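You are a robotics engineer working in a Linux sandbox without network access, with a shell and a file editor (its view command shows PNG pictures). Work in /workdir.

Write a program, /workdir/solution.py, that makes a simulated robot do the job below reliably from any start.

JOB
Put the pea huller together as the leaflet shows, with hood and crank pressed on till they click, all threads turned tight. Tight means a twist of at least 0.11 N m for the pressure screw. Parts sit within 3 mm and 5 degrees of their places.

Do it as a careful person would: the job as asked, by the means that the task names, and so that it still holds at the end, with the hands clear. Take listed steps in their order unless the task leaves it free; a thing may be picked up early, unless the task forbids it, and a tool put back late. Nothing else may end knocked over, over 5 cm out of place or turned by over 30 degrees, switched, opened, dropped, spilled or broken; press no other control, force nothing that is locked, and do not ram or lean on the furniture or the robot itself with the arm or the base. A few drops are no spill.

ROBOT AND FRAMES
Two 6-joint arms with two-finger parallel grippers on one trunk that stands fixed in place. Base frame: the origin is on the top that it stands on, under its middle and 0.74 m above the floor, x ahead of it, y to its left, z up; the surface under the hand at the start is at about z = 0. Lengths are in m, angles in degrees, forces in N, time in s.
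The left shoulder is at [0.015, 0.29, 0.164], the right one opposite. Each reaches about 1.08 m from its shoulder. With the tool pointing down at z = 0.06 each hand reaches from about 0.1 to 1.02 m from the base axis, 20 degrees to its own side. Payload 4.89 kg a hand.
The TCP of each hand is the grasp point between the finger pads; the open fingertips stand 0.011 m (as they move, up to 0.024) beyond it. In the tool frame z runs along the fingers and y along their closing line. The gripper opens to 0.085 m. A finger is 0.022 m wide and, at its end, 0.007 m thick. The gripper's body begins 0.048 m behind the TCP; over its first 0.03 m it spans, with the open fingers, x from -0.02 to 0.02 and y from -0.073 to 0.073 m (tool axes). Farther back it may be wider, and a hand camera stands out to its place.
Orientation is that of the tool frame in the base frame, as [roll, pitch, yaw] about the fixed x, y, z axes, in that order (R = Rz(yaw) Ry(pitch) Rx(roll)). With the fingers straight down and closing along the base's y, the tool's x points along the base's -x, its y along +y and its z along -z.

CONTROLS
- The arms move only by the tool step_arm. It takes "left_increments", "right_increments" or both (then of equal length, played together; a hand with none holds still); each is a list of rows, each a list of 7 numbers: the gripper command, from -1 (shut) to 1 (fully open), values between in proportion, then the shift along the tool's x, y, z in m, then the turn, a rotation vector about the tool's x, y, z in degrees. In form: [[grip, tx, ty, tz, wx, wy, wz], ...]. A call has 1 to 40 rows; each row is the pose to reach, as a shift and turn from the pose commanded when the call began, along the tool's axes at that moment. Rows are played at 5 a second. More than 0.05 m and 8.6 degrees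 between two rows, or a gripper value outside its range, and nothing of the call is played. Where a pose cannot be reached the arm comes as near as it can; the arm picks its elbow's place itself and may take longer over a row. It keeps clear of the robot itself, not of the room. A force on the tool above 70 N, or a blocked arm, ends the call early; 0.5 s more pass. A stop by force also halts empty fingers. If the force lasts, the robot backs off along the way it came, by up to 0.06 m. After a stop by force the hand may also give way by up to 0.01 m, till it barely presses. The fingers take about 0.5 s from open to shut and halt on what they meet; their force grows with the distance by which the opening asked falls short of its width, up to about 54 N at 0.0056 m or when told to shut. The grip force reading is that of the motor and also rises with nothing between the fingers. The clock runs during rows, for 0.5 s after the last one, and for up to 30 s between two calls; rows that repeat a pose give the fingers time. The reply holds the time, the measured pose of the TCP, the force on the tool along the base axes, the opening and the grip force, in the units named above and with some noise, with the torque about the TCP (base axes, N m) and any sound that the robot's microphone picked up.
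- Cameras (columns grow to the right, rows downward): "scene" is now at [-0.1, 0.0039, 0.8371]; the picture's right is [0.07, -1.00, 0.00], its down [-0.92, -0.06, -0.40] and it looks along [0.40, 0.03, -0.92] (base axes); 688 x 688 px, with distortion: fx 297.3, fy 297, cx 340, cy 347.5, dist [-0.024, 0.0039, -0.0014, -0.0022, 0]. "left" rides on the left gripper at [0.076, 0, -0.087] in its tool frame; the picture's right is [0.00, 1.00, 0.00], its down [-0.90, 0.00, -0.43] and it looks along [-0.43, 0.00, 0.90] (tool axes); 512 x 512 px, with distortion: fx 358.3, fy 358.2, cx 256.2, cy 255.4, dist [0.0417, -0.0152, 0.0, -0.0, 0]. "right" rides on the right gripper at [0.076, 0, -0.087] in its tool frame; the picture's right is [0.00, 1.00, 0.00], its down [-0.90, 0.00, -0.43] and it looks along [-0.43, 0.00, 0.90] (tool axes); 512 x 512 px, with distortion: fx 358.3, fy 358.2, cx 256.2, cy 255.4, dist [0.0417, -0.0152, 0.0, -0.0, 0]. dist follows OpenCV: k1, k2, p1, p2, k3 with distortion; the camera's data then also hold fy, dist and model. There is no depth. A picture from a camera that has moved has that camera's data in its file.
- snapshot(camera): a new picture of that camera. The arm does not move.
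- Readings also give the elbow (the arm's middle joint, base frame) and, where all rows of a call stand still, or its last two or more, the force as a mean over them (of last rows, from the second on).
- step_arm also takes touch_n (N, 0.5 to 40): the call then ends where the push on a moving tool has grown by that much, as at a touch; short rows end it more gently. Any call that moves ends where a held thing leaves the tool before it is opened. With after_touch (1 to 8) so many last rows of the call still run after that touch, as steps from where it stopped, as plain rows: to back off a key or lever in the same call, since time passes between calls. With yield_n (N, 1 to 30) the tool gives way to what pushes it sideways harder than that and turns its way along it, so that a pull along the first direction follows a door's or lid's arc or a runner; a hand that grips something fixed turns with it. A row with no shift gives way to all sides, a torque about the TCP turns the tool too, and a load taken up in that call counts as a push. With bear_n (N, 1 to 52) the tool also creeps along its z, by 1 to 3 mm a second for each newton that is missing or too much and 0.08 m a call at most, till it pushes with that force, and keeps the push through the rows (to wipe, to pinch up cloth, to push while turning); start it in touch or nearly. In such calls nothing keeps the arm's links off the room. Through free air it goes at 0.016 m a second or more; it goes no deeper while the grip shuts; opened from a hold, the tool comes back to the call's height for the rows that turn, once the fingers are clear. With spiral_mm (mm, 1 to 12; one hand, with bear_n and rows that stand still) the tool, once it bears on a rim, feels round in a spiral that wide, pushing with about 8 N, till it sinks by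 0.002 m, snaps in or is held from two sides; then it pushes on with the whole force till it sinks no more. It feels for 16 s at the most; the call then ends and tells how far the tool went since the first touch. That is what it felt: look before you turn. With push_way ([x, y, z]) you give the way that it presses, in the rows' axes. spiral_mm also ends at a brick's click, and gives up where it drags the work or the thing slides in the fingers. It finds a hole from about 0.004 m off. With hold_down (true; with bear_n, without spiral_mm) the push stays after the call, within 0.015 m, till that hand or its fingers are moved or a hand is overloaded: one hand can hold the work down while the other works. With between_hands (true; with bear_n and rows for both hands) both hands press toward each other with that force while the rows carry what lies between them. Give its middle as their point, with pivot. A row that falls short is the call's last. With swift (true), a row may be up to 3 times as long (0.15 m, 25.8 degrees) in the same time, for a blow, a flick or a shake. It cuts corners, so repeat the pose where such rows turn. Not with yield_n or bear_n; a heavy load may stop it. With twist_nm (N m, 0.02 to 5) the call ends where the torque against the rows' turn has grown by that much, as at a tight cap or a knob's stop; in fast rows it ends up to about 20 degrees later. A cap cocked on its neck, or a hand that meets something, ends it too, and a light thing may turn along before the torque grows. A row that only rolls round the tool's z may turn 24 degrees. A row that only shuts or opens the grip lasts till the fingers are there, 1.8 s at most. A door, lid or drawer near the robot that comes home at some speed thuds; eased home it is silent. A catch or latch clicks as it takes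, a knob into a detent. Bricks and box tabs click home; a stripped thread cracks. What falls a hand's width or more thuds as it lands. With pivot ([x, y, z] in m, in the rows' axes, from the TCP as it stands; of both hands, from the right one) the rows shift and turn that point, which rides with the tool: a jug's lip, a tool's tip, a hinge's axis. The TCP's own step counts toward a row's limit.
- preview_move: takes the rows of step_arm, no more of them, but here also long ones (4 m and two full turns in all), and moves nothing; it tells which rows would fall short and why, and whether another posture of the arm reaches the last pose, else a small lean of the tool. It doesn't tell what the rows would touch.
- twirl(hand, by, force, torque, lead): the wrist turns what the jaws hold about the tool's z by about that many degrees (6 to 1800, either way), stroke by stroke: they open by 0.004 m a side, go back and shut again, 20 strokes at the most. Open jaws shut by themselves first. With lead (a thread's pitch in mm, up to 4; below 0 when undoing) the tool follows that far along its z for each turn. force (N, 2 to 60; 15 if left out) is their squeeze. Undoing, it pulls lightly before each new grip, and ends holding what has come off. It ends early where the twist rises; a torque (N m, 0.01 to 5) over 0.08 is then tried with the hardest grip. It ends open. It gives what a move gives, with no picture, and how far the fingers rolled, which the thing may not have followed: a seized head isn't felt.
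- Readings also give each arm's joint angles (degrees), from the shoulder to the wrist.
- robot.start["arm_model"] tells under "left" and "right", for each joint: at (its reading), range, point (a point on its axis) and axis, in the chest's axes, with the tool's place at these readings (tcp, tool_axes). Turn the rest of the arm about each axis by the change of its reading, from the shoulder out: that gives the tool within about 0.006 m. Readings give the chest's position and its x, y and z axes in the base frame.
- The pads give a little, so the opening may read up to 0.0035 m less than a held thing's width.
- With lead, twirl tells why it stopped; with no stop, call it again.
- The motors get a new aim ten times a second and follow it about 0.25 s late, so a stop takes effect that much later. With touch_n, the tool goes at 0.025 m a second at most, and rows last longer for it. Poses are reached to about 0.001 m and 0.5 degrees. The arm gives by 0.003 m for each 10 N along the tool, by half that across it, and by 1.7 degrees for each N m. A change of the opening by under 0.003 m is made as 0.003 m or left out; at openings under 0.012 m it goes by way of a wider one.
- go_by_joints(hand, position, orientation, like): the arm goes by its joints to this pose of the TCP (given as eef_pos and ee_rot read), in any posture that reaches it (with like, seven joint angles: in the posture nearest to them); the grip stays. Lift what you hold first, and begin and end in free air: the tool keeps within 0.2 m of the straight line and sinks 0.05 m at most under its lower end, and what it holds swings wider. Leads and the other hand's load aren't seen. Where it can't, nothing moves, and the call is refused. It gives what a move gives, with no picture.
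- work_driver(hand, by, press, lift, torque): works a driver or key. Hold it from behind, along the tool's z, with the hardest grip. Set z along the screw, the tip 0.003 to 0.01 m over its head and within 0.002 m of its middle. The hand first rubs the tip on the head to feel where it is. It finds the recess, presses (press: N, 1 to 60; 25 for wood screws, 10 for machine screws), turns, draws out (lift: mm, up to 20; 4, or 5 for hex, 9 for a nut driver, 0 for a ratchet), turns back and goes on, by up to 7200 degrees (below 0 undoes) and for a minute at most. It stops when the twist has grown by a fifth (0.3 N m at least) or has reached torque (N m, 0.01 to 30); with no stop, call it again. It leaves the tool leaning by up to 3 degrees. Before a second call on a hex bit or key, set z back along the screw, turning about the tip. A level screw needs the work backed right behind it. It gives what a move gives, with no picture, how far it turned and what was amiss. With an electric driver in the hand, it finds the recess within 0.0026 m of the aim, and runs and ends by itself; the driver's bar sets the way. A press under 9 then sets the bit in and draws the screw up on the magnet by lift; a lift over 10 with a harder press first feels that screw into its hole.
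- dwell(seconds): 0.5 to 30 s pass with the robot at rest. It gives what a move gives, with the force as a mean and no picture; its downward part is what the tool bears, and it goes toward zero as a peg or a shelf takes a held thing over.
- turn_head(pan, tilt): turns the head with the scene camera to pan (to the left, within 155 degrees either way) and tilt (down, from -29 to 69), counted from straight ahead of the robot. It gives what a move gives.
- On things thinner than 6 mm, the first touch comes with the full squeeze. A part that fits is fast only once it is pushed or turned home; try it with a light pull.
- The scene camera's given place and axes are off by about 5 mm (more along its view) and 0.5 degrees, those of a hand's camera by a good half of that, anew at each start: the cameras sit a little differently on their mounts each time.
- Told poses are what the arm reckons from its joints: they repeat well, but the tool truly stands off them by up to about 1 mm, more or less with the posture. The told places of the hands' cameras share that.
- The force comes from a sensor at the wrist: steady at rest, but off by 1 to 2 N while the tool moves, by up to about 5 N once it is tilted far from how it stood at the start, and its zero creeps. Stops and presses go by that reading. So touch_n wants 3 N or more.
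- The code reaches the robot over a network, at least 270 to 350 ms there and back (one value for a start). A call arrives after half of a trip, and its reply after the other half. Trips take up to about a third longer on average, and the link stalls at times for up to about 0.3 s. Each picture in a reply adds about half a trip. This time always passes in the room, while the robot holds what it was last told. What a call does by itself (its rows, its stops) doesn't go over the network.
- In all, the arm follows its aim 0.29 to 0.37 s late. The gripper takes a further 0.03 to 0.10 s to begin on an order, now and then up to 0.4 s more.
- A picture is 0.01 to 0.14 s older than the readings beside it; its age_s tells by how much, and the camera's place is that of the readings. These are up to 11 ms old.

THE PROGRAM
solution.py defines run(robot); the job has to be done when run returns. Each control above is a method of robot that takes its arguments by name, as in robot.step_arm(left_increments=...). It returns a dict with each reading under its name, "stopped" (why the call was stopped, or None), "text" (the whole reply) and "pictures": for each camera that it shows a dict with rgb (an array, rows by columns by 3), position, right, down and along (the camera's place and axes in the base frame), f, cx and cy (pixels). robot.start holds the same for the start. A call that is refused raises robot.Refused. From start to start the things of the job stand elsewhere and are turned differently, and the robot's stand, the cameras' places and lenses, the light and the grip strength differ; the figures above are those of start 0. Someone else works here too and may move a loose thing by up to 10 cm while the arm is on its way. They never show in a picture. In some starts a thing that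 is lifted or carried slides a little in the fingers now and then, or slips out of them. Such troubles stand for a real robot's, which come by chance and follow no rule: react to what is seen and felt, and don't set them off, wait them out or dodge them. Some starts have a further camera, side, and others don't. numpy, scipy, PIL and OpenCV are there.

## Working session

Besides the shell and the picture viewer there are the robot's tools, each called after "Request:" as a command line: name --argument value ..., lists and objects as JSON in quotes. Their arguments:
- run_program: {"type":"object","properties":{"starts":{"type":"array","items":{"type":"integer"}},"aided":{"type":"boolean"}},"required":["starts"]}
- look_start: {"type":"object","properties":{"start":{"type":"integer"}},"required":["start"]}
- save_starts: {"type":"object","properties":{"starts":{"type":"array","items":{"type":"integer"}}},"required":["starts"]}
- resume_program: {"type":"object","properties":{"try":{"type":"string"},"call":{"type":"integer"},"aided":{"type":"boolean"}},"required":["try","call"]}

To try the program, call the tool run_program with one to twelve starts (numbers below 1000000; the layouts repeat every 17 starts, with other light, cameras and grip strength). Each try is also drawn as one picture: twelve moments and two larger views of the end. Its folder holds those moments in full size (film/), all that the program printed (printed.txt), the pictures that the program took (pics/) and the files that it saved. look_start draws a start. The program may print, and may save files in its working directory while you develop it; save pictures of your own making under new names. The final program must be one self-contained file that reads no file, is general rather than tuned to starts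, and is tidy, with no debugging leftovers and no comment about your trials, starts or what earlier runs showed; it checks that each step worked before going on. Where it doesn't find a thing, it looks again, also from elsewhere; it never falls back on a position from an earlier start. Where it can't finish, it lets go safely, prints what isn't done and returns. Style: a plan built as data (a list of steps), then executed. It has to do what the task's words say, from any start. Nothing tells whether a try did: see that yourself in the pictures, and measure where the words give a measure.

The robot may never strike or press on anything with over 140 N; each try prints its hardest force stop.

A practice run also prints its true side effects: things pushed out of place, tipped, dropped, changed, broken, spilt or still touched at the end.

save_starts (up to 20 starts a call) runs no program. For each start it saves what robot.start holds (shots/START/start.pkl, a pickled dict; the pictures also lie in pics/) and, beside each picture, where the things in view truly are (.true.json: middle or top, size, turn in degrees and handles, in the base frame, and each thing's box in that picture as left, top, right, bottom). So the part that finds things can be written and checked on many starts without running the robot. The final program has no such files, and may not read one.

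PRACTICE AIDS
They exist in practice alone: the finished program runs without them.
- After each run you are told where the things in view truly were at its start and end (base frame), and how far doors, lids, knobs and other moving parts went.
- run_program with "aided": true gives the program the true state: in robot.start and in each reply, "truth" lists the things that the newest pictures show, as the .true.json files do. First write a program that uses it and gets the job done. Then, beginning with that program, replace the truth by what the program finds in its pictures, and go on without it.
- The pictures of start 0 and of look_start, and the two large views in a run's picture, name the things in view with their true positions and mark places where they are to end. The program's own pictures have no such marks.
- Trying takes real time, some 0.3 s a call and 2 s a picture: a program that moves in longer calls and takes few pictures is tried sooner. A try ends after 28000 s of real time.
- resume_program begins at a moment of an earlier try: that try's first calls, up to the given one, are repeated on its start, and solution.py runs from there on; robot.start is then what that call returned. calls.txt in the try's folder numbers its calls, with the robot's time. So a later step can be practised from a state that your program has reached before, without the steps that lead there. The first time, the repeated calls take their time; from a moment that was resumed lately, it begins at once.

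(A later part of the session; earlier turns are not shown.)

```bash
cd /workdir; cat > dev/mont.py <<'EOF'
import sys, cv2, numpy as np, glob, os
def mont(files, out, cols=3, flip=True, scale=1.0, gain=1.0, crop=None):
    ims=[]
    for f in files:
        i=cv2.imread(f)
        if crop: i=i[crop[1]:crop[3],crop[0]:crop[2]]
        if flip: i=i[::-1,::-1]
        i=np.clip(i*gain,0,255).astype(np.uint8)
        i=cv2.resize(i,None,fx=scale,fy=scale,interpolation=cv2.INTER_CUBIC if scale>=1 else cv2.INTER_AREA)
        cv2.putText(i,os.path.basename(f),(5,15),0,0.5,(0,255,255),1)
        ims.append(i)
    H=max(i.shape[0] for i in ims); W=max(i.shape[1] for i in ims)
    ims=[cv2.copyMakeBorder(i,0,H-i.shape[0],0,W-i.shape[1],0) for i in ims]
    while len(ims)%cols: ims.append(ims[0]*0)
    cv2.imwrite(out,np.vstack([np.hstack(ims[r:r+cols]) for r in range(0,len(ims),cols)]),[1,90])
if __name__=='__main__':
    import argparse
    a=argparse.ArgumentParser(); a.add_argument('files',nargs='+'); a.add_argument('-o',default='tmp/m.jpg'); a.add_argument('-c',type=int,default=3); a.add_argument('-s',type=float,default=1); a.add_argument('-g',type=float,default=1); a.add_argument('--noflip',action='store_true'); a.add_argument('--crop',type=int,nargs=4)
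    a=a.parse_args(); mont(a.files,a.o,a.c,not a.noflip,a.s,a.g,a.crop)
EOF
python3 dev/mont.py runs/003_start0/frame*.png -o tmp/a.jpg -s 1.6 -g 1.4 --crop 60 0 452 380
python3 dev/mont.py runs/003_start0/{pan,chute}*.png -o tmp/b.jpg -s 1.3 -g 1.3 --crop 60 0 452 380 -c 4; cut -c1-200 runs/003_start0/printed.txt | awk '{print}' | grep -v "err \[ *-\?0\.[0-9]* *-\?0\.[0-9]* *-\?0\.[0-9]* *\]" | head -20
```

```text
left at [0.2773 0.3486 0.1093] [179.8, 5.0, 180.0] err [ 38.8  -0.4 -20.8] 20.0 F [0.2, 0.5, -0.7] M [-0.05, 0.03, -0.01] w 0.0851 0.0 q [-19.7, -48.2, 0.0, 153.8, 110.3, 88.5, -19.6] stop None []
left at [0.2764 0.3496 0.1092] [-179.8, 5.5, 178.7] err [ 26.2 -19.8 -20.9] 61.53 F [0.5, 0.1, -0.7] M [0.0, 0.06, -0.01] w 0.0851 0.0 q [-21.1, -49.6, 0.0, 154.1, 109.5, 87.7, -22.3] stop None []
left at [0.2765 0.3496 0.1092] [-179.8, 5.5, 178.6] err [  4.4 -56.4 -28.4] 101.74 F [0.3, 0.2, -0.6] M [-0.01, 0.05, 0.0] w 0.0851 0.1 q [-21.0, -49.5, 0.0, 154.0, 109.5, 87.7, -22.3] stop None []
left at [0.2765 0.3496 0.1092] [-179.8, 5.5, 178.6] err [ 26.3  21.  -20.9] 64.18 F [0.3, 0.3, -0.9] M [-0.04, 0.04, -0.01] w 0.0851 0.1 q [-21.0, -49.5, 0.0, 154.0, 109.5, 87.7, -22.3] stop None []
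right at [ 0.2481 -0.0093  0.2408] [179.7, 0.1, 179.7] err [0.1 0.7 1. ] 0.44 F [0.3, 0.1, 0.2] M [0.0, 0.05, 0.02] w 0.0851 0.2 q [48.0, -6.5, 0.0, 111.9, 105.6, 89.9, 48.4] stop None []
right at [ 0.4863 -0.3196  0.0538] [179.9, -14.1, -179.8] err [-0.7  0.4 -1.2] 0.22 F [1.7, 0.3, -0.6] M [-0.06, 0.25, 0.03] w 0.0851 0.1 q [-4.0, 12.5, 0.0, 120.2, 118.6, 91.0, -4.1] stop None []
right at [ 0.3664 -0.3637  0.058 ] [179.9, -14.1, -180.0] err [-0.5  1.3 -1.2] 0.14 F [0.8, 0.2, 0.0] M [-0.05, 0.1, 0.04] w 0.0851 0.0 q [-12.6, -4.9, 0.0, 138.6, 119.9, 92.9, -12.2] stop None []
right at [ 0.3162 -0.3713  0.0982] [178.1, 19.8, -142.0] err [ 8.7  1.2 -6.1] 8.33 F [-1.3, 0.3, -0.1] M [-0.03, -0.17, -0.09] w 0.0851 0.1 q [-45.2, -51.9, 0.0, 156.9, 105.4, 70.1, -83.5] stop None [
```

View /workdir/tmp/a.jpg

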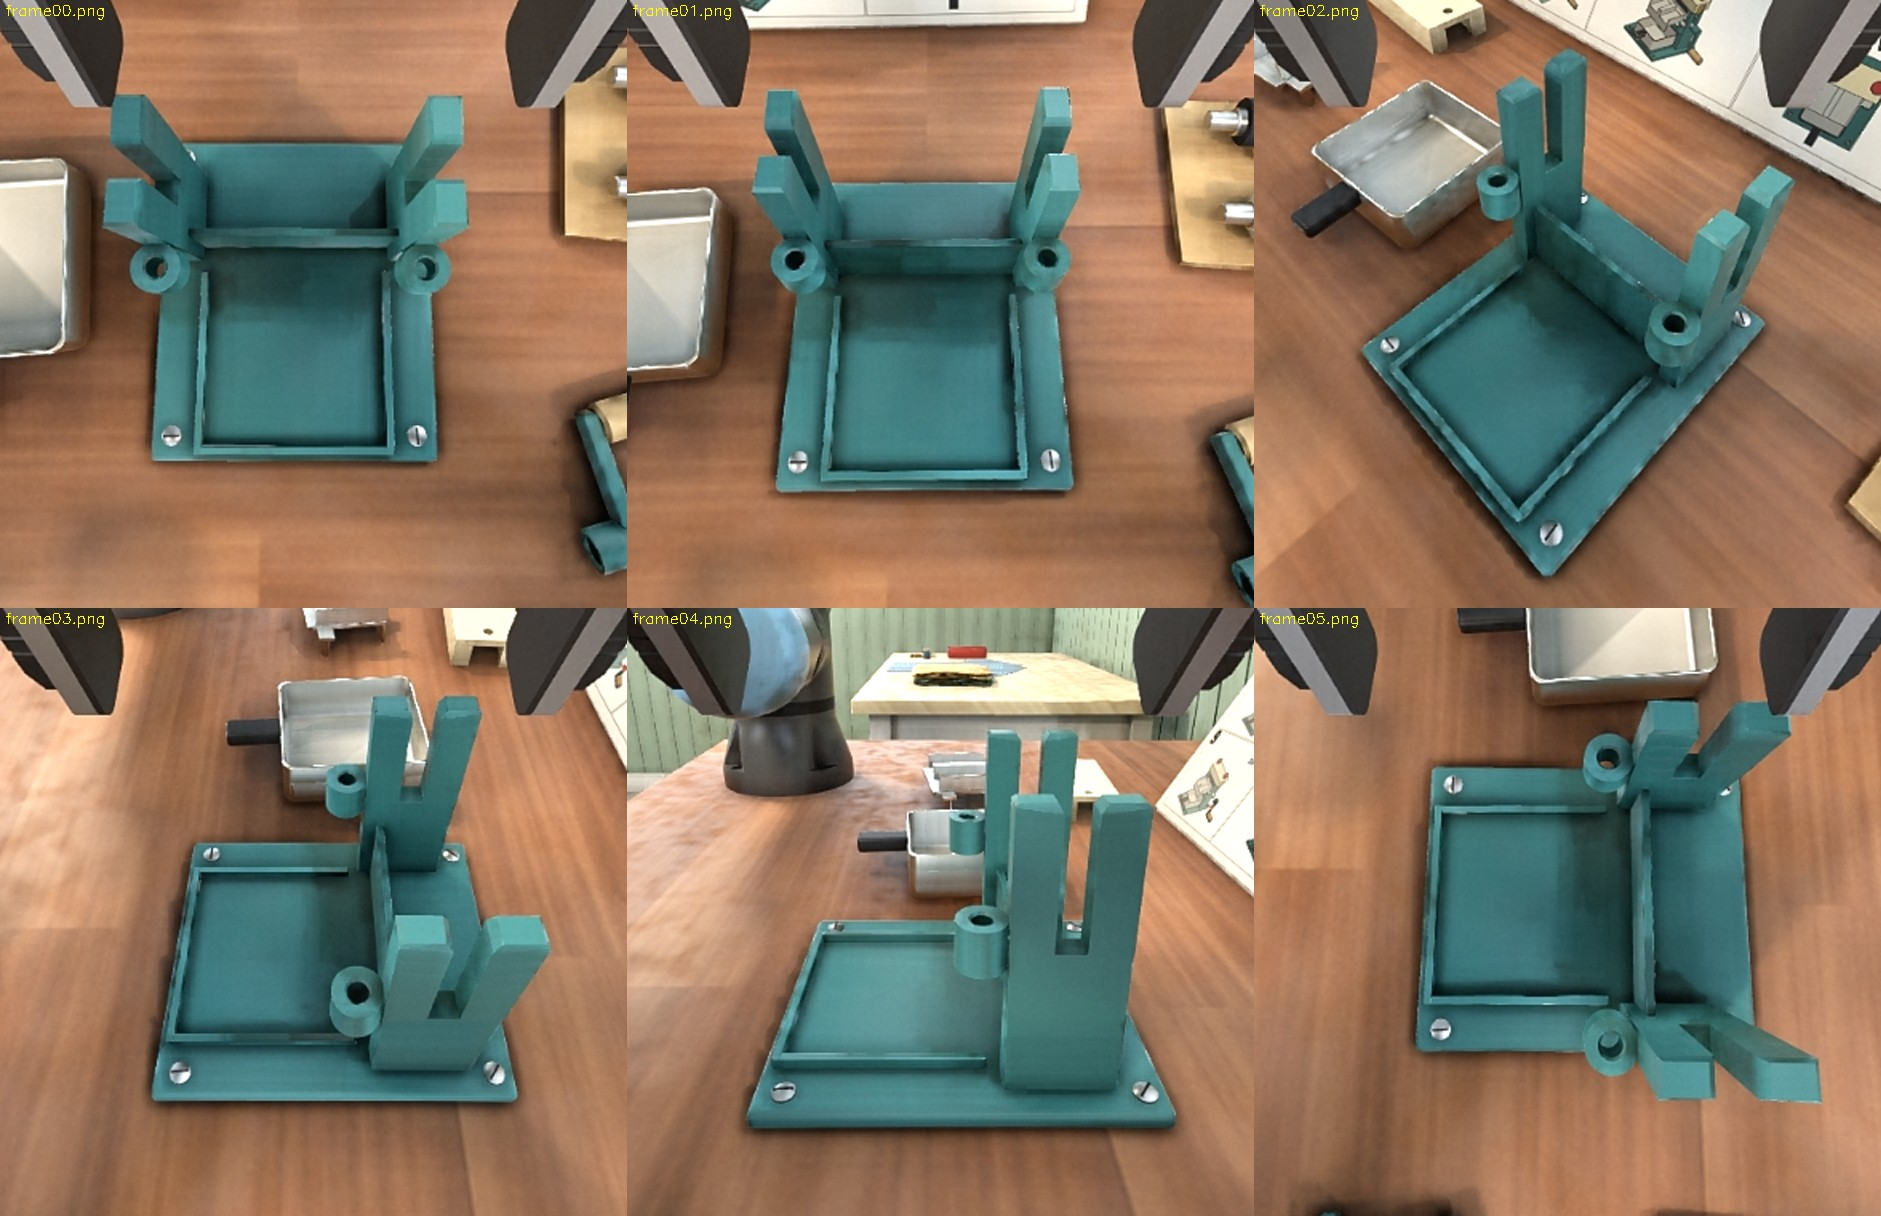

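View /workdir/tmp/b.jpg

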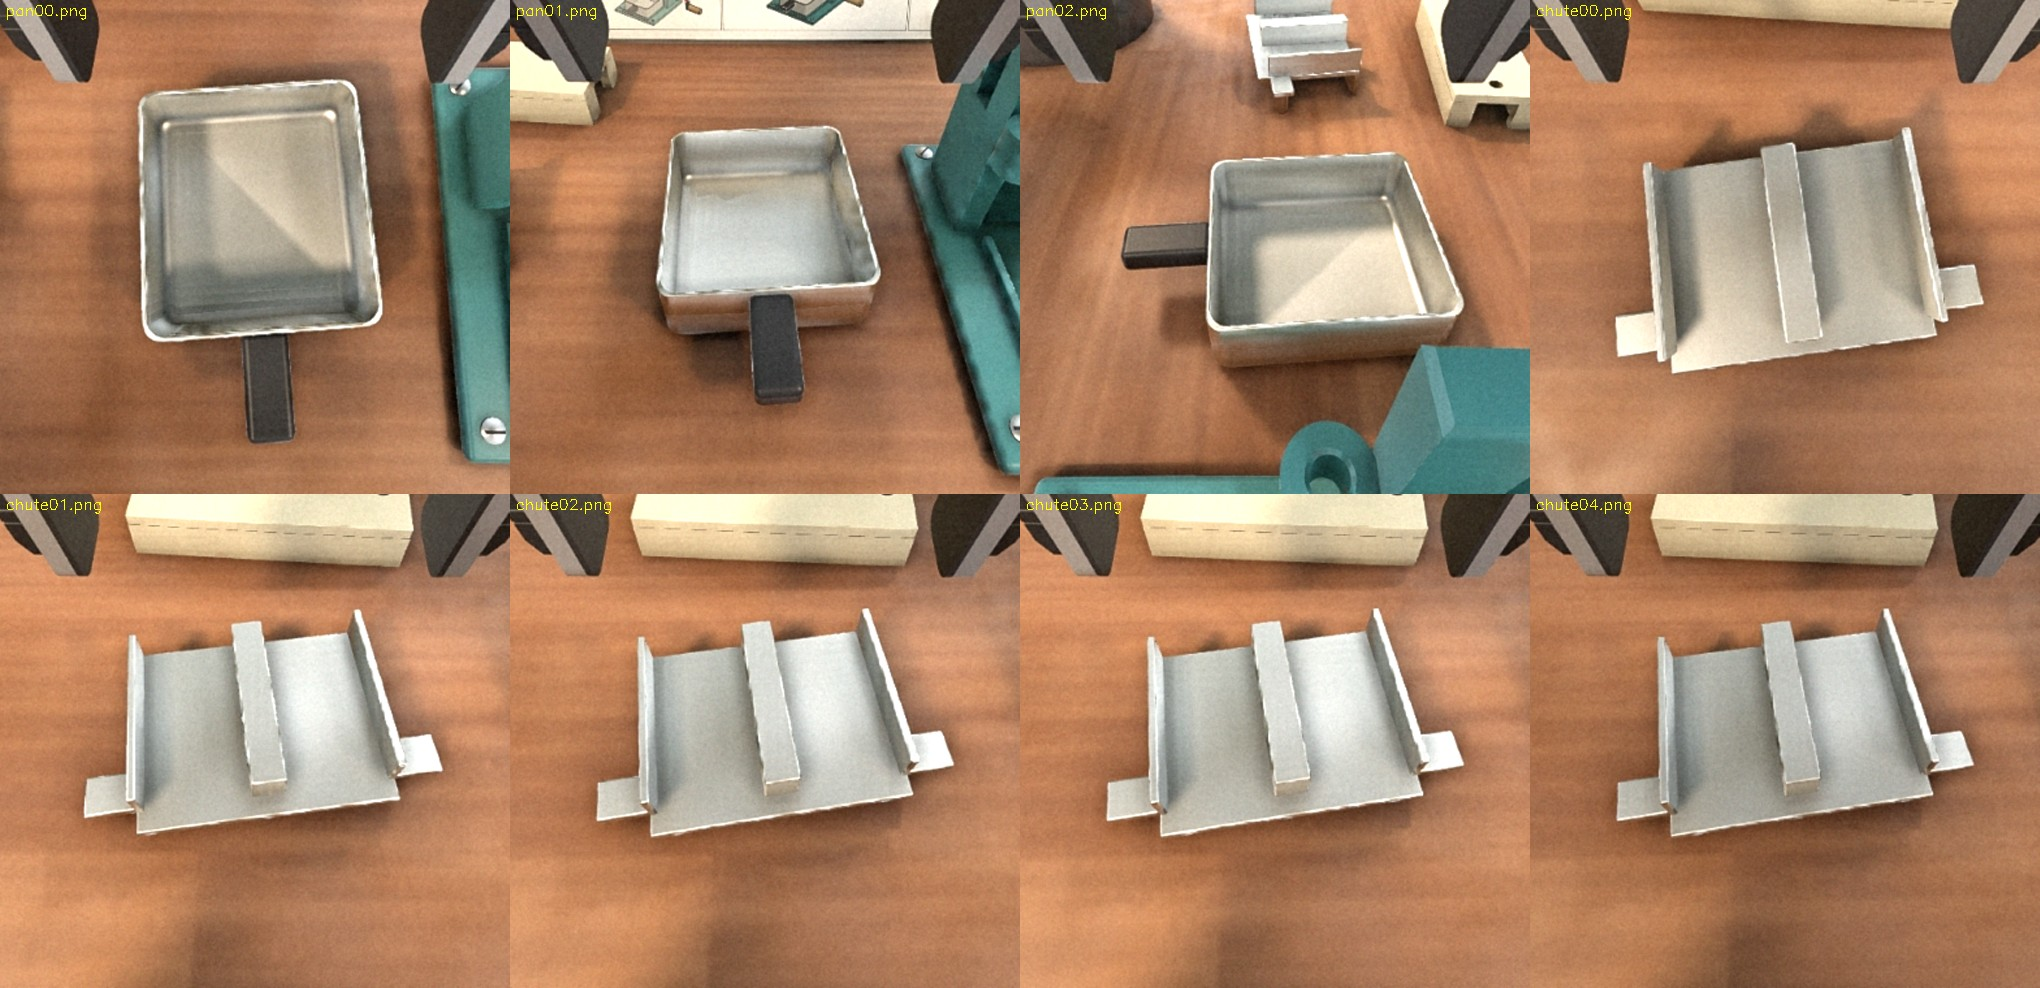

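```bash
cd /workdir; python3 dev/mont.py runs/003_start0/{hood,crank}*.png -o tmp/a.jpg -s 1.3 -g 1.3 --crop 60 0 452 380 -c 4
python3 dev/mont.py runs/003_start0/{roll,small}*.png -o tmp/b.jpg -s 1.3 -g 1.3 --crop 60 0 452 380 -c 4
```

```text
(no output)
```

View /workdir/tmp/a.jpg

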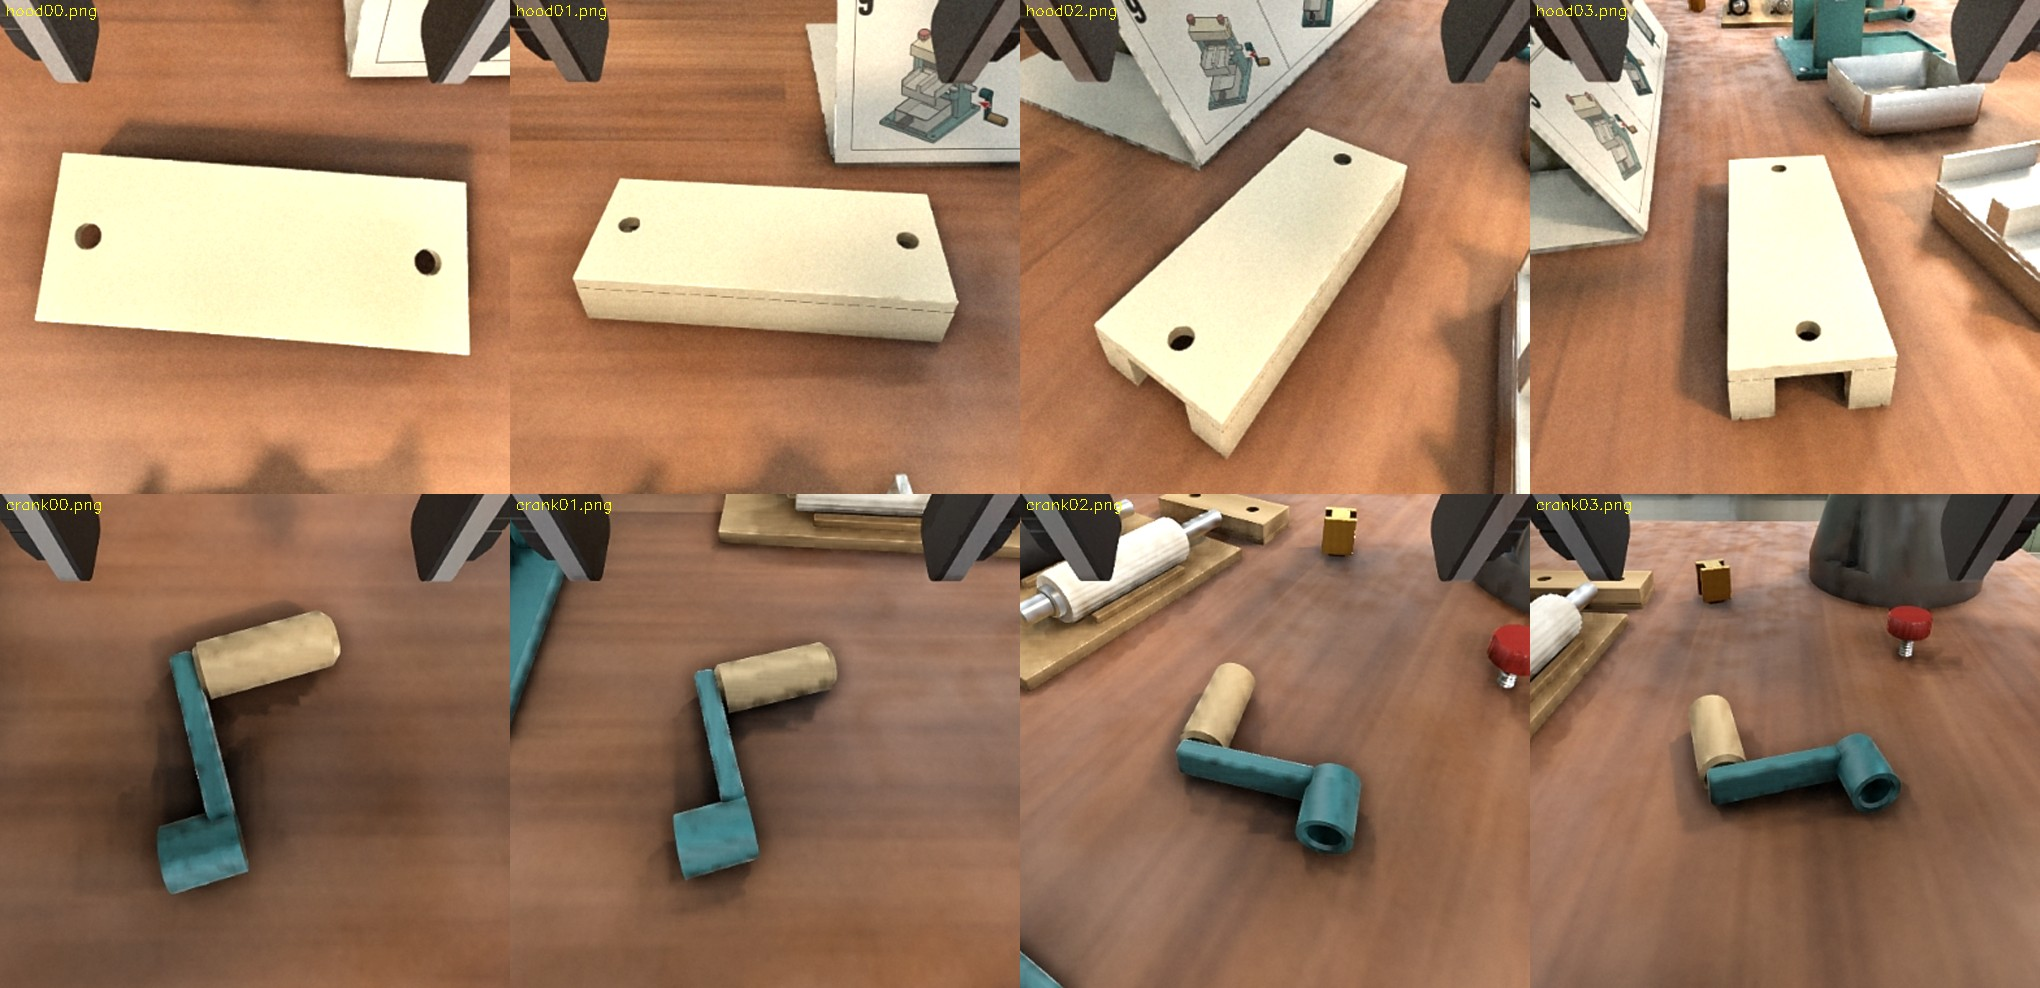

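View /workdir/tmp/b.jpg

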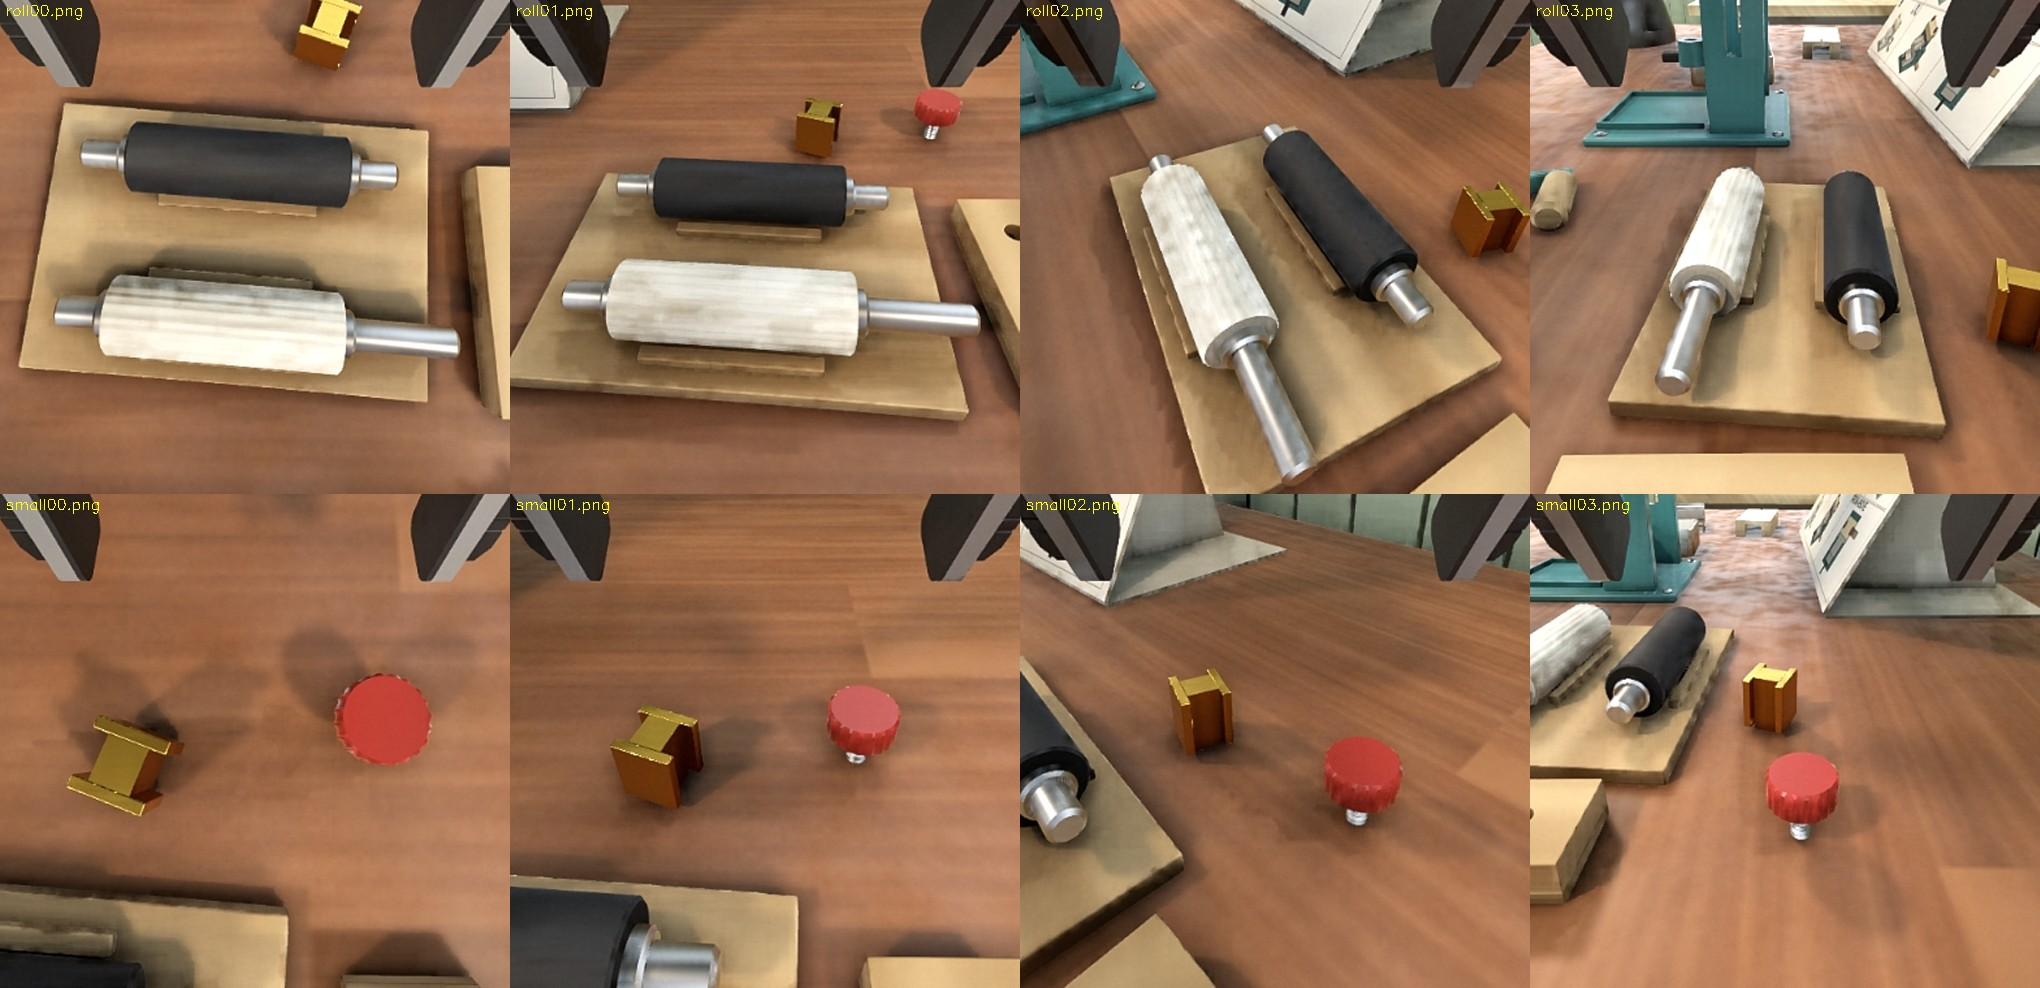

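```bash
cd /workdir; cat > dev/tri.py <<'EOF'
import pickle, numpy as np, cv2
np.set_printoptions(precision=4, suppress=True, linewidth=160)
def load(f): return pickle.load(open(f,'rb'))['pic']
def ray(p,u,v):
    K=np.array([[p['f'],0,p['cx']],[0,p['fy'],p['cy']],[0,0,1]])
    n=cv2.undistortPoints(np.array([[[u,v]]],float),K,np.array(p['dist'])).ravel()
    d=n[0]*np.array(p['right'])+n[1]*np.array(p['down'])+np.array(p['along'])
    return np.array(p['position']),d/np.linalg.norm(d)
def tri(obs):
    A=np.zeros((3,3));b=np.zeros(3)
    for o,d in obs:
        M=np.eye(3)-np.outer(d,d);A+=M;b+=M@o
    x=np.linalg.solve(A,b)
    return x,[round(1000*float(np.linalg.norm(np.cross(x-o,d))),1) for o,d in obs]
def onz(o,d,z): return o+d*(z-o[2])/d[2]
EOF
python3 - <<'EOF'
import sys; sys.path.insert(0,'dev')
from tri import *
P=[load(f'runs/003_start0/frame{k:02d}.pkl') for k in range(6)]
def R(X,Y):
    k=int(X//627)+3*int(Y//608); X%=627; Y%=608
    return ray(P[k],451-((X+.5)/1.6-.5),379-((Y+.5)/1.6-.5))
pts={'screwFL':[(171,436),(798,462),(1389,344),(211,853),(836,927),(1453,784)],
'screwFR':[(416,436),(1050,460),(1551,533),(180,1072),(783,1091),(1440,1029)],
'screwBR':[(1742,318),(494,1072),(1145,1092)],
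'sockL':[(156,268),(794,260),(1497,180),(346,778),(966,817),(1606,756)],
'sockR':[(425,268),(1047,259),(1674,322),(357,992),(981,919),(1610,1044)],
'postLF':[(123,196),(771,166),(1519,86),(390,704),(1004,732),(1673,716)],
'postLB':[(128,110),(782,98),(1565,57),(461,703),(1057,732),(1763,717)],
'postRF':[(450,197),(1061,165),(1725,224),(420,931),(1037,801),(1686,1085)],
'postRB':[(446,111),(1056,97),(1774,177),(520,931),(1124,801),(1793,1087)],
'baseFR':[(437,461),(1073,490),(1548,572),(152,1097),(747,1118),(1417,1050)],
'baseFL':[(152,460),(777,490),(1363,348),(194,845),(819,922),(1433,768)],
'baseBR':[(1763,321),(517,1097),(1175,1116)],
'rimFR':[(393,455),(1027,478),(1521,520),(167,1040),(772,1060),(1423,1003)],
'rimFL':[(195,452),(821,478),(1391,368),(198,868),(823,935),(1434,805)],
'rimRend':[(386,271),(1012,296),(1648,379),(985,1058),(1607,1000)],
'slotRbot':[(440,1018),(1073,954)],
'slotLbot':[(411,799),(1686,777)],
}
for k,v in pts.items(): print(k,*tri([R(*q) for q in v]))
EOF
```

```text
screwFL [0.1781 0.0627 0.0096] [0.7, 0.7, 0.4, 0.7, 0.8, 0.9]
screwFR [ 0.178  -0.0633  0.01  ] [0.2, 0.6, 0.4, 0.2, 0.7, 1.0]
screwBR [ 0.3257 -0.0639  0.0108] [0.8, 0.6, 1.0]
sockL [0.2573 0.0557 0.0854] [1.2, 0.7, 0.9, 0.5, 1.3, 1.9]
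sockR [ 0.2573 -0.0563  0.0858] [0.6, 0.7, 0.7, 0.2, 0.5, 1.5]
postLF [0.2763 0.0549 0.1346] [1.8, 1.8, 0.6, 1.4, 1.3, 1.9]
postLB [0.3061 0.0545 0.1354] [2.0, 2.8, 0.8, 0.1, 2.8, 2.2]
postRF [ 0.2761 -0.0563  0.1343] [1.4, 1.7, 0.8, 1.6, 1.4, 1.1]
postRB [ 0.3069 -0.0566  0.1349] [0.9, 1.7, 1.6, 1.0, 2.1, 1.3]
baseFR [ 0.1662 -0.0735  0.0079] [0.9, 1.2, 1.5, 0.3, 0.7, 1.0]
baseFL [0.1662 0.0721 0.0072] [0.4, 0.4, 1.3, 0.5, 1.1, 1.2]
baseBR [ 0.3345 -0.0732  0.0081] [0.5, 0.4, 0.8]
rimFR [ 0.1704 -0.0507  0.0145] [0.6, 0.4, 1.6, 0.7, 0.8, 1.4]
rimFL [0.1711 0.05   0.0119] [1.1, 0.5, 0.5, 1.2, 1.2, 2.5]
rimRend [ 0.2612 -0.0495  0.013 ] [0.8, 0.3, 0.6, 0.4, 1.5]
slotRbot [ 0.2909 -0.0616  0.0737] [0.6, 0.6]
slotLbot [0.2918 0.0514 0.0744] [0.0, 0.0]
```

```bash
cd /workdir; cat > dev/geo.py <<'EOF'
import numpy as np, cv2, pickle
from scipy.spatial.transform import Rotation
np.set_printoptions(precision=4, suppress=True, linewidth=160)
MM = 1e-3

def unit(v):
    return v / np.maximum(np.linalg.norm(v, axis=-1, keepdims=True), 1e-12)

def pose(p=(0, 0, 0), yaw=0.0, pitch=0.0, roll=0.0):
    T = np.eye(4)
    T[:3, :3] = Rotation.from_euler("xyz", [roll, pitch, yaw], degrees=True).as_matrix()
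    T[:3, 3] = p
    return T

def twist(v):
    T = np.eye(4)
    T[:3, :3] = Rotation.from_rotvec(v[3:]).as_matrix()
    T[:3, 3] = v[:3]
    return T

def inv(T):
    return np.linalg.inv(T)

def apply(T, P):
    return np.asarray(P) @ T[:3, :3].T + T[:3, 3]

def yaw_of(T):
    return float(np.degrees(np.arctan2(T[1, 0], T[0, 0])))

class Solid:
    """A convex body between two polygons with the same number of corners (given in mm)."""
    def __init__(self, lower, upper, drawn=True):
        a, b = np.array(lower, float) * MM, np.array(upper, float) * MM
        self.corners = np.vstack([a, b])
        self.drawn = drawn
        a2, b2 = np.roll(a, -1, 0), np.roll(b, -1, 0)
        normals = unit(np.vstack([np.cross(b2 - a, b - a2), np.cross(a, a2).sum(0), np.cross(b, b2).sum(0)]))
        anchors = np.vstack([a, a[0], b[0]])
        normals *= np.sign(np.sum(normals * (anchors - self.corners.mean(0)), 1))[:, None]
        self.normals, self.offsets = normals, np.sum(normals * anchors, 1)
        side, ones = normals[:-2], np.ones((len(a), 1))
        self.edges = (np.vstack([a, b, a]), np.vstack([a2, b2, b]), np.vstack([side, side, side]),
                      np.vstack([ones * normals[-2], ones * normals[-1], np.roll(side, 1, 0)]))

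    def holds(self, P):
        return np.all(P @ self.normals.T < self.offsets, axis=1)

    def hides(self, eye, P):
        gap = self.offsets - self.normals @ eye
        rate = (P - eye) @ self.normals.T
        t = gap / np.where(np.abs(rate) < 1e-12, 1e-12, rate)
        enter = np.where(rate < 0, t, 0).max(1)
        leave = np.where(rate >= 0, t, 1).min(1)
        return enter < np.minimum(leave, 1)

def rect(x0, x1, y0, y1, z):
    return [(x0, y0, z), (x1, y0, z), (x1, y1, z), (x0, y1, z)]

def box(x0, x1, y0, y1, z0, z1, drawn=True):
    return Solid(rect(x0, x1, y0, y1, z0), rect(x0, x1, y0, y1, z1), drawn)

def circle(centre, axis, radius, n=32):
    t = np.arange(n) * 2 * np.pi / n
    P = np.tile(np.array(centre, float), (n, 1))
    P[:, (axis + 1) % 3] += radius * np.cos(t)
    P[:, (axis + 2) % 3] += radius * np.sin(t)
    return P

def rod(centre, axis, radius, start, end, drawn=True):
    step = np.eye(3)[axis]
    ring = circle(centre, axis, radius)
    return Solid(ring + start * step, ring + end * step, drawn)

class Shape:
    def __init__(self, solids, marks=(), spacing=1.5, keep=None):
        self.solids = solids
        edges = [s.edges for s in solids if s.drawn]
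        flat = [np.zeros(len(e[0]), bool) for e in edges]
        for loop, normal in marks:
            loop = np.array(loop, float) * MM
            n = np.tile(np.array(normal, float), (len(loop), 1))
            edges.append((loop, np.roll(loop, -1, 0), n, n))
            flat.append(np.ones(len(loop), bool))
        A, B, n1, n2 = (np.vstack(c) for c in zip(*edges))
        length = np.linalg.norm(B - A, axis=1)
        count = np.ceil(length / (spacing * MM) - 0.0137).astype(int).clip(1)
        which = np.repeat(np.arange(len(A)), count)
        part = (np.arange(len(which)) - np.repeat(np.cumsum(count) - count, count) + 0.5) / count[which]
        P = A[which] + (B - A)[which] * part[:, None]
        n1, n2, flat = n1[which], n2[which], np.concatenate(flat)[which]
        sharp = flat | (np.sum(n1 * n2, 1) < 0.8)
        filled = [self.holds(P + 1e-4 * unit(d)) for d in (n1 - n2, n2 - n1, n1 + n2)]
        seam = sharp & ~flat & (filled[0] != filled[1]) & ~filled[2]
        if keep is None:
            keep = ~seam & ~(filled[0] & filled[1] & filled[2])
        self.keep = keep
        out = np.where((filled[2] & filled[0])[:, None], n2 - n1, np.where((filled[2] & filled[1])[:, None], n1 - n2, n1 + n2))
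        self.P, self.n1, self.n2, self.sharp = P[keep], n1[keep], n2[keep], sharp[keep]
        self.out = unit(out)[keep]
        self.along = unit(B - A)[which][keep]
        self.size = (length / count)[which][keep]

    def holds(self, P):
        return np.any([s.holds(P) for s in self.solids], axis=0)

    def hides(self, eye, P):
        return np.any([s.hides(eye, P) for s in self.solids], axis=0)

    def outline(self, eye):
        f1, f2 = (np.sum((eye - self.P) * n, 1) > 0 for n in (self.n1, self.n2))
        idx = np.flatnonzero((f1 != f2) | (self.sharp & f1))
        return idx[~self.hides(eye, self.P[idx] + 2e-4 * self.out[idx])]

class View:
    def __init__(self, pic):
        self.rgb = pic["rgb"]
        self.told = np.eye(4)
        self.told[:3] = np.array([pic["right"], pic["down"], pic["along"], pic["position"]], float).T
        self.told[:3, :3] = Rotation.from_matrix(self.told[:3, :3]).as_matrix()
        self.T = self.told.copy()
        self.f = np.array([pic["f"], pic.get("fy", pic["f"])])
        self.c = np.array([pic["cx"], pic["cy"]])
        self.dist = np.array(pic.get("dist", np.zeros(5)), float)
        img = np.log(cv2.GaussianBlur(self.rgb.astype(np.float32), (0, 0), 0.7) + 12)
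        self.tone = cv2.transform(img, np.array([[.33, .34, .33], [1, -1, 0], [0, .8, -.8]], np.float32))

    def pixels(self, C):
        q = C[..., :2] / np.maximum(C[..., 2:], 1e-3)
        q = q.clip(-2, 2)
        x, y = q[..., 0], q[..., 1]
        k1, k2, p1, p2, k3 = self.dist
        r = np.minimum(x * x + y * y, 3.0)
        g = 1 + r * (k1 + r * (k2 + r * k3))
        return np.stack([x * g + 2 * p1 * x * y + p2 * (r + 2 * x * x), y * g + p1 * (r + 2 * y * y) + 2 * p2 * x * y], -1) * self.f + self.c

    def project(self, P):
        return self.pixels(apply(inv(self.T), P))

    def inside(self, uv, margin=3):
        return np.all((uv > margin) & (uv < np.array(self.rgb.shape[1::-1]) - 1 - margin), -1)

    def profiles(self, uv, normal, reach):
        s = np.arange(-reach - 0.5, reach + 0.75, 0.5)
        along = normal[:, ::-1] * (1, -1)
        grid = uv[:, None] + s[None, :, None] * normal[:, None]
        prof = sum(cv2.remap(self.tone, (grid + k * along[:, None]).astype(np.float32), None, cv2.INTER_LINEAR, borderMode=cv2.BORDER_REPLICATE) for k in (-1.5, 0, 1.5)) / 3
        return s[1:-1], np.linalg.norm(prof[:, 2:] - prof[:, :-2], axis=2)

def edge_offsets(view, uv, normal, reach):
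    s, g = view.profiles(uv, normal, reach + 1)
    peak = np.zeros_like(g, bool)
    peak[:, 1:-1] = (g[:, 1:-1] >= g[:, :-2]) & (g[:, 1:-1] > g[:, 2:])
    k = np.argmax(peak * np.sqrt(g) * np.exp(-0.5 * (s / reach) ** 2), 1).clip(1, len(s) - 2)
    i = np.arange(len(g))
    a, b, c = g[i, k - 1], g[i, k], g[i, k + 1]
    return s[k] + 0.25 * ((a - c) / np.minimum(a - 2 * b + c, -1e-6)).clip(-1, 1), b * peak[i, k]
EOF
cat > dev/dimfit.py <<'EOF'
from geo import *
import os
def loadv(f):
    d=pickle.load(open(f,'rb')); v=View(d['pic']); v.name=os.path.basename(f); v.read=d.get('read'); v.truth=d.get('truth'); return v
def finger_mask(uv):
    u=np.abs(uv[:,0]-256); return (uv[:,1]>305)&(u>110)|(uv[:,1]>480)
def fit(build, dims, free, views, T, mount, posefree=(0,1,5), mountfree=False, reaches=(6,4,3,2,2,1.5,1.5), verbose=True):
    dims=dict(dims); T=T.copy(); mount=mount.copy()
    for reach in reaches:
        sh=build(dims); alt=[]
        for k in free:
            d=dict(dims); d[k]+=1e-3; alt.append(build(d,sh.keep).P)
        JJ=[];rr=[];ww=[]
        for v in views:
            v.T=v.told@mount
            M=inv(v.T)@T
            idx=sh.outline(inv(M)[:3,3]); uv=v.pixels(apply(M,sh.P[idx]))
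            ok=v.inside(uv,6)&~finger_mask(uv)&(apply(M,sh.P[idx])[:,2]>0.03); idx=idx[ok]; uv=uv[ok]
            if len(idx)==0: continue
            t=v.pixels(apply(M,sh.P[idx]+1e-4*sh.along[idx]))-uv; L=np.linalg.norm(t,axis=1)/1e-4*sh.size[idx]; n=unit(t)[:,::-1]*(1,-1)
            r,g=edge_offsets(v,uv,n,reach)
            cols=[np.sum((v.pixels(apply(M,a[idx]))-uv)*n,1)/1e-3 for a in alt]
            for k in posefree: cols.append(np.sum((v.pixels(apply(M@twist(np.eye(6)[k]*1e-6),sh.P[idx]))-uv)*n,1)/1e-3)
            if mountfree:
                for k in range(6): cols.append(np.sum((v.pixels(apply(inv(twist(np.eye(6)[k]*1e-6))@M,sh.P[idx]))-uv)*n,1)/1e-3)
            JJ.append(np.array(cols).T); rr.append(r); ww.append(np.minimum(g/0.08,1)**2*np.minimum(L,3)/3)
        J=np.vstack(JJ); r=np.concatenate(rr); w0=np.concatenate(ww); x=np.zeros(J.shape[1])
        for it in range(10):
            e=r-J@x; w=w0/(1+(e/(0.3*reach))**2)
            H=J.T@(J*w[:,None])+np.eye(len(x))*0.3; x=np.linalg.solve(H,J.T@(w*r))
        for i,k in enumerate(free): dims[k]+=x[i]
        p=np.zeros(6); p[list(posefree)]=x[len(free):len(free)+len(posefree)]*1e-3; T=T@twist(p)
        if mountfree: mount=mount@twist(x[-6:]*1e-3)
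    for v in views: v.T=v.told@mount
    sd=np.sqrt(np.diag(np.linalg.inv(H)))
    if verbose:
        print({k:f'{dims[k]:.2f}+-{sd[i]:.2f}' for i,k in enumerate(free)})
        print('pose',T[:3,3],Rotation.from_matrix(T[:3,:3]).as_euler('xyz',degrees=True),'mount',mount[:3,3]*1000,Rotation.from_matrix(mount[:3,:3]).as_rotvec(degrees=True),'rms',np.sqrt(np.sum(w*e*e)/np.sum(w)))
    return dims,T,mount
def draw(v, items, scale=2, crop=None, gain=1.3, flip=True):
    img=cv2.resize(np.clip(v.rgb[:,:,::-1]*gain,0,255).astype(np.uint8),None,fx=scale,fy=scale,interpolation=cv2.INTER_CUBIC)
    allp=[]
    for sh,T in items:
        M=inv(v.T)@T; idx=sh.outline(inv(M)[:3,3]); uv=v.pixels(apply(M,sh.P[idx])); allp.append(uv)
        for p in (uv+0.5)*scale-0.5: cv2.circle(img,(int(round(p[0]*8)),int(round(p[1]*8))),7,(255,0,255),-1,cv2.LINE_AA,3)
    if crop:
        uv=np.vstack(allp); c=(uv.min(0)+uv.max(0))/2*scale
        img=cv2.getRectSubPix(img,crop,(float(int(c[0]))+0.5,float(int(c[1]))+0.5))
    return np.ascontiguousarray(img[::-1,::-1]) if flip else img
def sheet(ims,out,cols=3):
    ims=list(ims)
    while len(ims)%cols: ims.append(ims[0]*0)
    cv2.imwrite(out,np.vstack([np.hstack(ims[r:r+cols]) for r in range(0,len(ims),cols)]),[1,90])
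EOF
cat > dev/f_frame.py <<'EOF'
from dimfit import *
D=dict(bx0=-125,bx1=45,by=74,bz=8,py0=49,py1=63,px=22,sw=6,sb=74,ch=132,top=135,cx=1.5,cy=1.5,sx=-34,sy=56,sr=11,sz0=70,sz1=85,hr=4,rx0=-120,rx1=-117,ry0=47,ry1=50,rz=13,rxe=-30,wx0=-20,wx1=-16,wz=50,scx=-113,scy=63,scr=5,scx2=35)
def build(d,keep=None):
    g=type('D',(),d)
    S=[box(g.bx0,g.bx1,-g.by,g.by,0,g.bz),box(g.wx0,g.wx1,-g.py0,g.py0,g.bz,g.wz),box(g.rx0,g.rx1,-g.ry1,g.ry1,g.bz,g.rz)];M=[]
    for s in (1,-1):
        S+=[box(-g.px,g.px,s*g.py0,s*g.py1,g.bz,g.sb),rod((g.sx,s*g.sy,0),2,g.sr,g.sz0,g.sz1),box(g.rx1,g.rxe,s*g.ry0,s*g.ry1,g.bz,g.rz)]
        M+=[(circle((g.sx,s*g.sy,g.sz1),2,g.hr,16),(0,0,1)),(circle((g.scx,s*g.scy,g.bz+.5),2,g.scr,16),(0,0,1)),(circle((g.scx2,s*g.scy,g.bz+.5),2,g.scr,16),(0,0,1))]
        for t in (1,-1):
            S+=[box(t*g.sw,t*g.px,s*g.py0,s*g.py1,g.sb,g.ch),Solid(rect(t*g.sw,t*g.px,s*g.py0,s*g.py1,g.ch),rect(t*(g.sw+g.cx),t*(g.px-g.cx),s*(g.py0+g.cy),s*(g.py1-g.cy),g.top))]
    return Shape(S,M,keep=keep)
if __name__=='__main__':
    V=[loadv(f'../runs/003_start0/frame{k:02d}.pkl') for k in range(6)]
    T=pose((0.291,-0.0005,0)); mount=np.eye(4)
    d,T,mount=fit(build,D,[],V,T,mount,mountfree=True,reaches=(6,4,3))
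    d,T,mount=fit(build,D,[k for k in D if k not in('cx','cy','ch')],V,T,mount,mountfree=True,reaches=(6,5,4,3,3,2,2,2,1.5,1.5))
    pickle.dump((d,T,mount),open('frame.fit','wb'))
    sheet([draw(v,[(build(d),T)],2.2,(680,760)) for v in V],'../tmp/a.jpg')
EOF
cd dev; time python3 f_frame.py
```

```text
{}
pose [ 0.29   -0.0001  0.    ] [0.    0.    0.382] mount [ 0.4444 -1.5113  0.2475] [-0.1487  0.0949 -0.4934] rms 0.8549853915281558
{'bx0': '-130.37+-0.25', 'bx1': '46.39+-0.13', 'by': '76.68+-0.16', 'bz': '4.12+-0.11', 'py0': '51.97+-0.11', 'py1': '64.25+-0.13', 'px': '24.16+-0.06', 'sw': '6.61+-0.05', 'sb': '73.53+-0.22', 'top': '135.72+-0.19', 'sx': '-34.46+-0.09', 'sy': '58.08+-0.12', 'sr': '10.76+-0.05', 'sz0': '65.36+-0.21', 'sz1': '85.71+-0.14', 'hr': '4.09+-0.09', 'rx0': '-125.48+-0.24', 'rx1': '-121.45+-0.24', 'ry0': '48.55+-0.10', 'ry1': '52.58+-0.11', 'rz': '11.39+-0.12', 'rxe': '-30.40+-0.25', 'wx0': '-22.04+-0.10', 'wx1': '-16.48+-0.14', 'wz': '54.13+-0.41', 'scx': '-117.13+-0.26', 'scy': '65.56+-0.17', 'scr': '5.12+-0.09', 'scx2': '37.37+-0.27'}
pose [ 0.2921 -0.0003  0.    ] [ 0.      0.     -0.1506] mount [ 0.2208  0.6558 -8.9369] [0.0102 0.0294 0.1018] rms 0.390381167364764
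real	0m5.337s
user	0m9.503s
sys	0m0.159s
```

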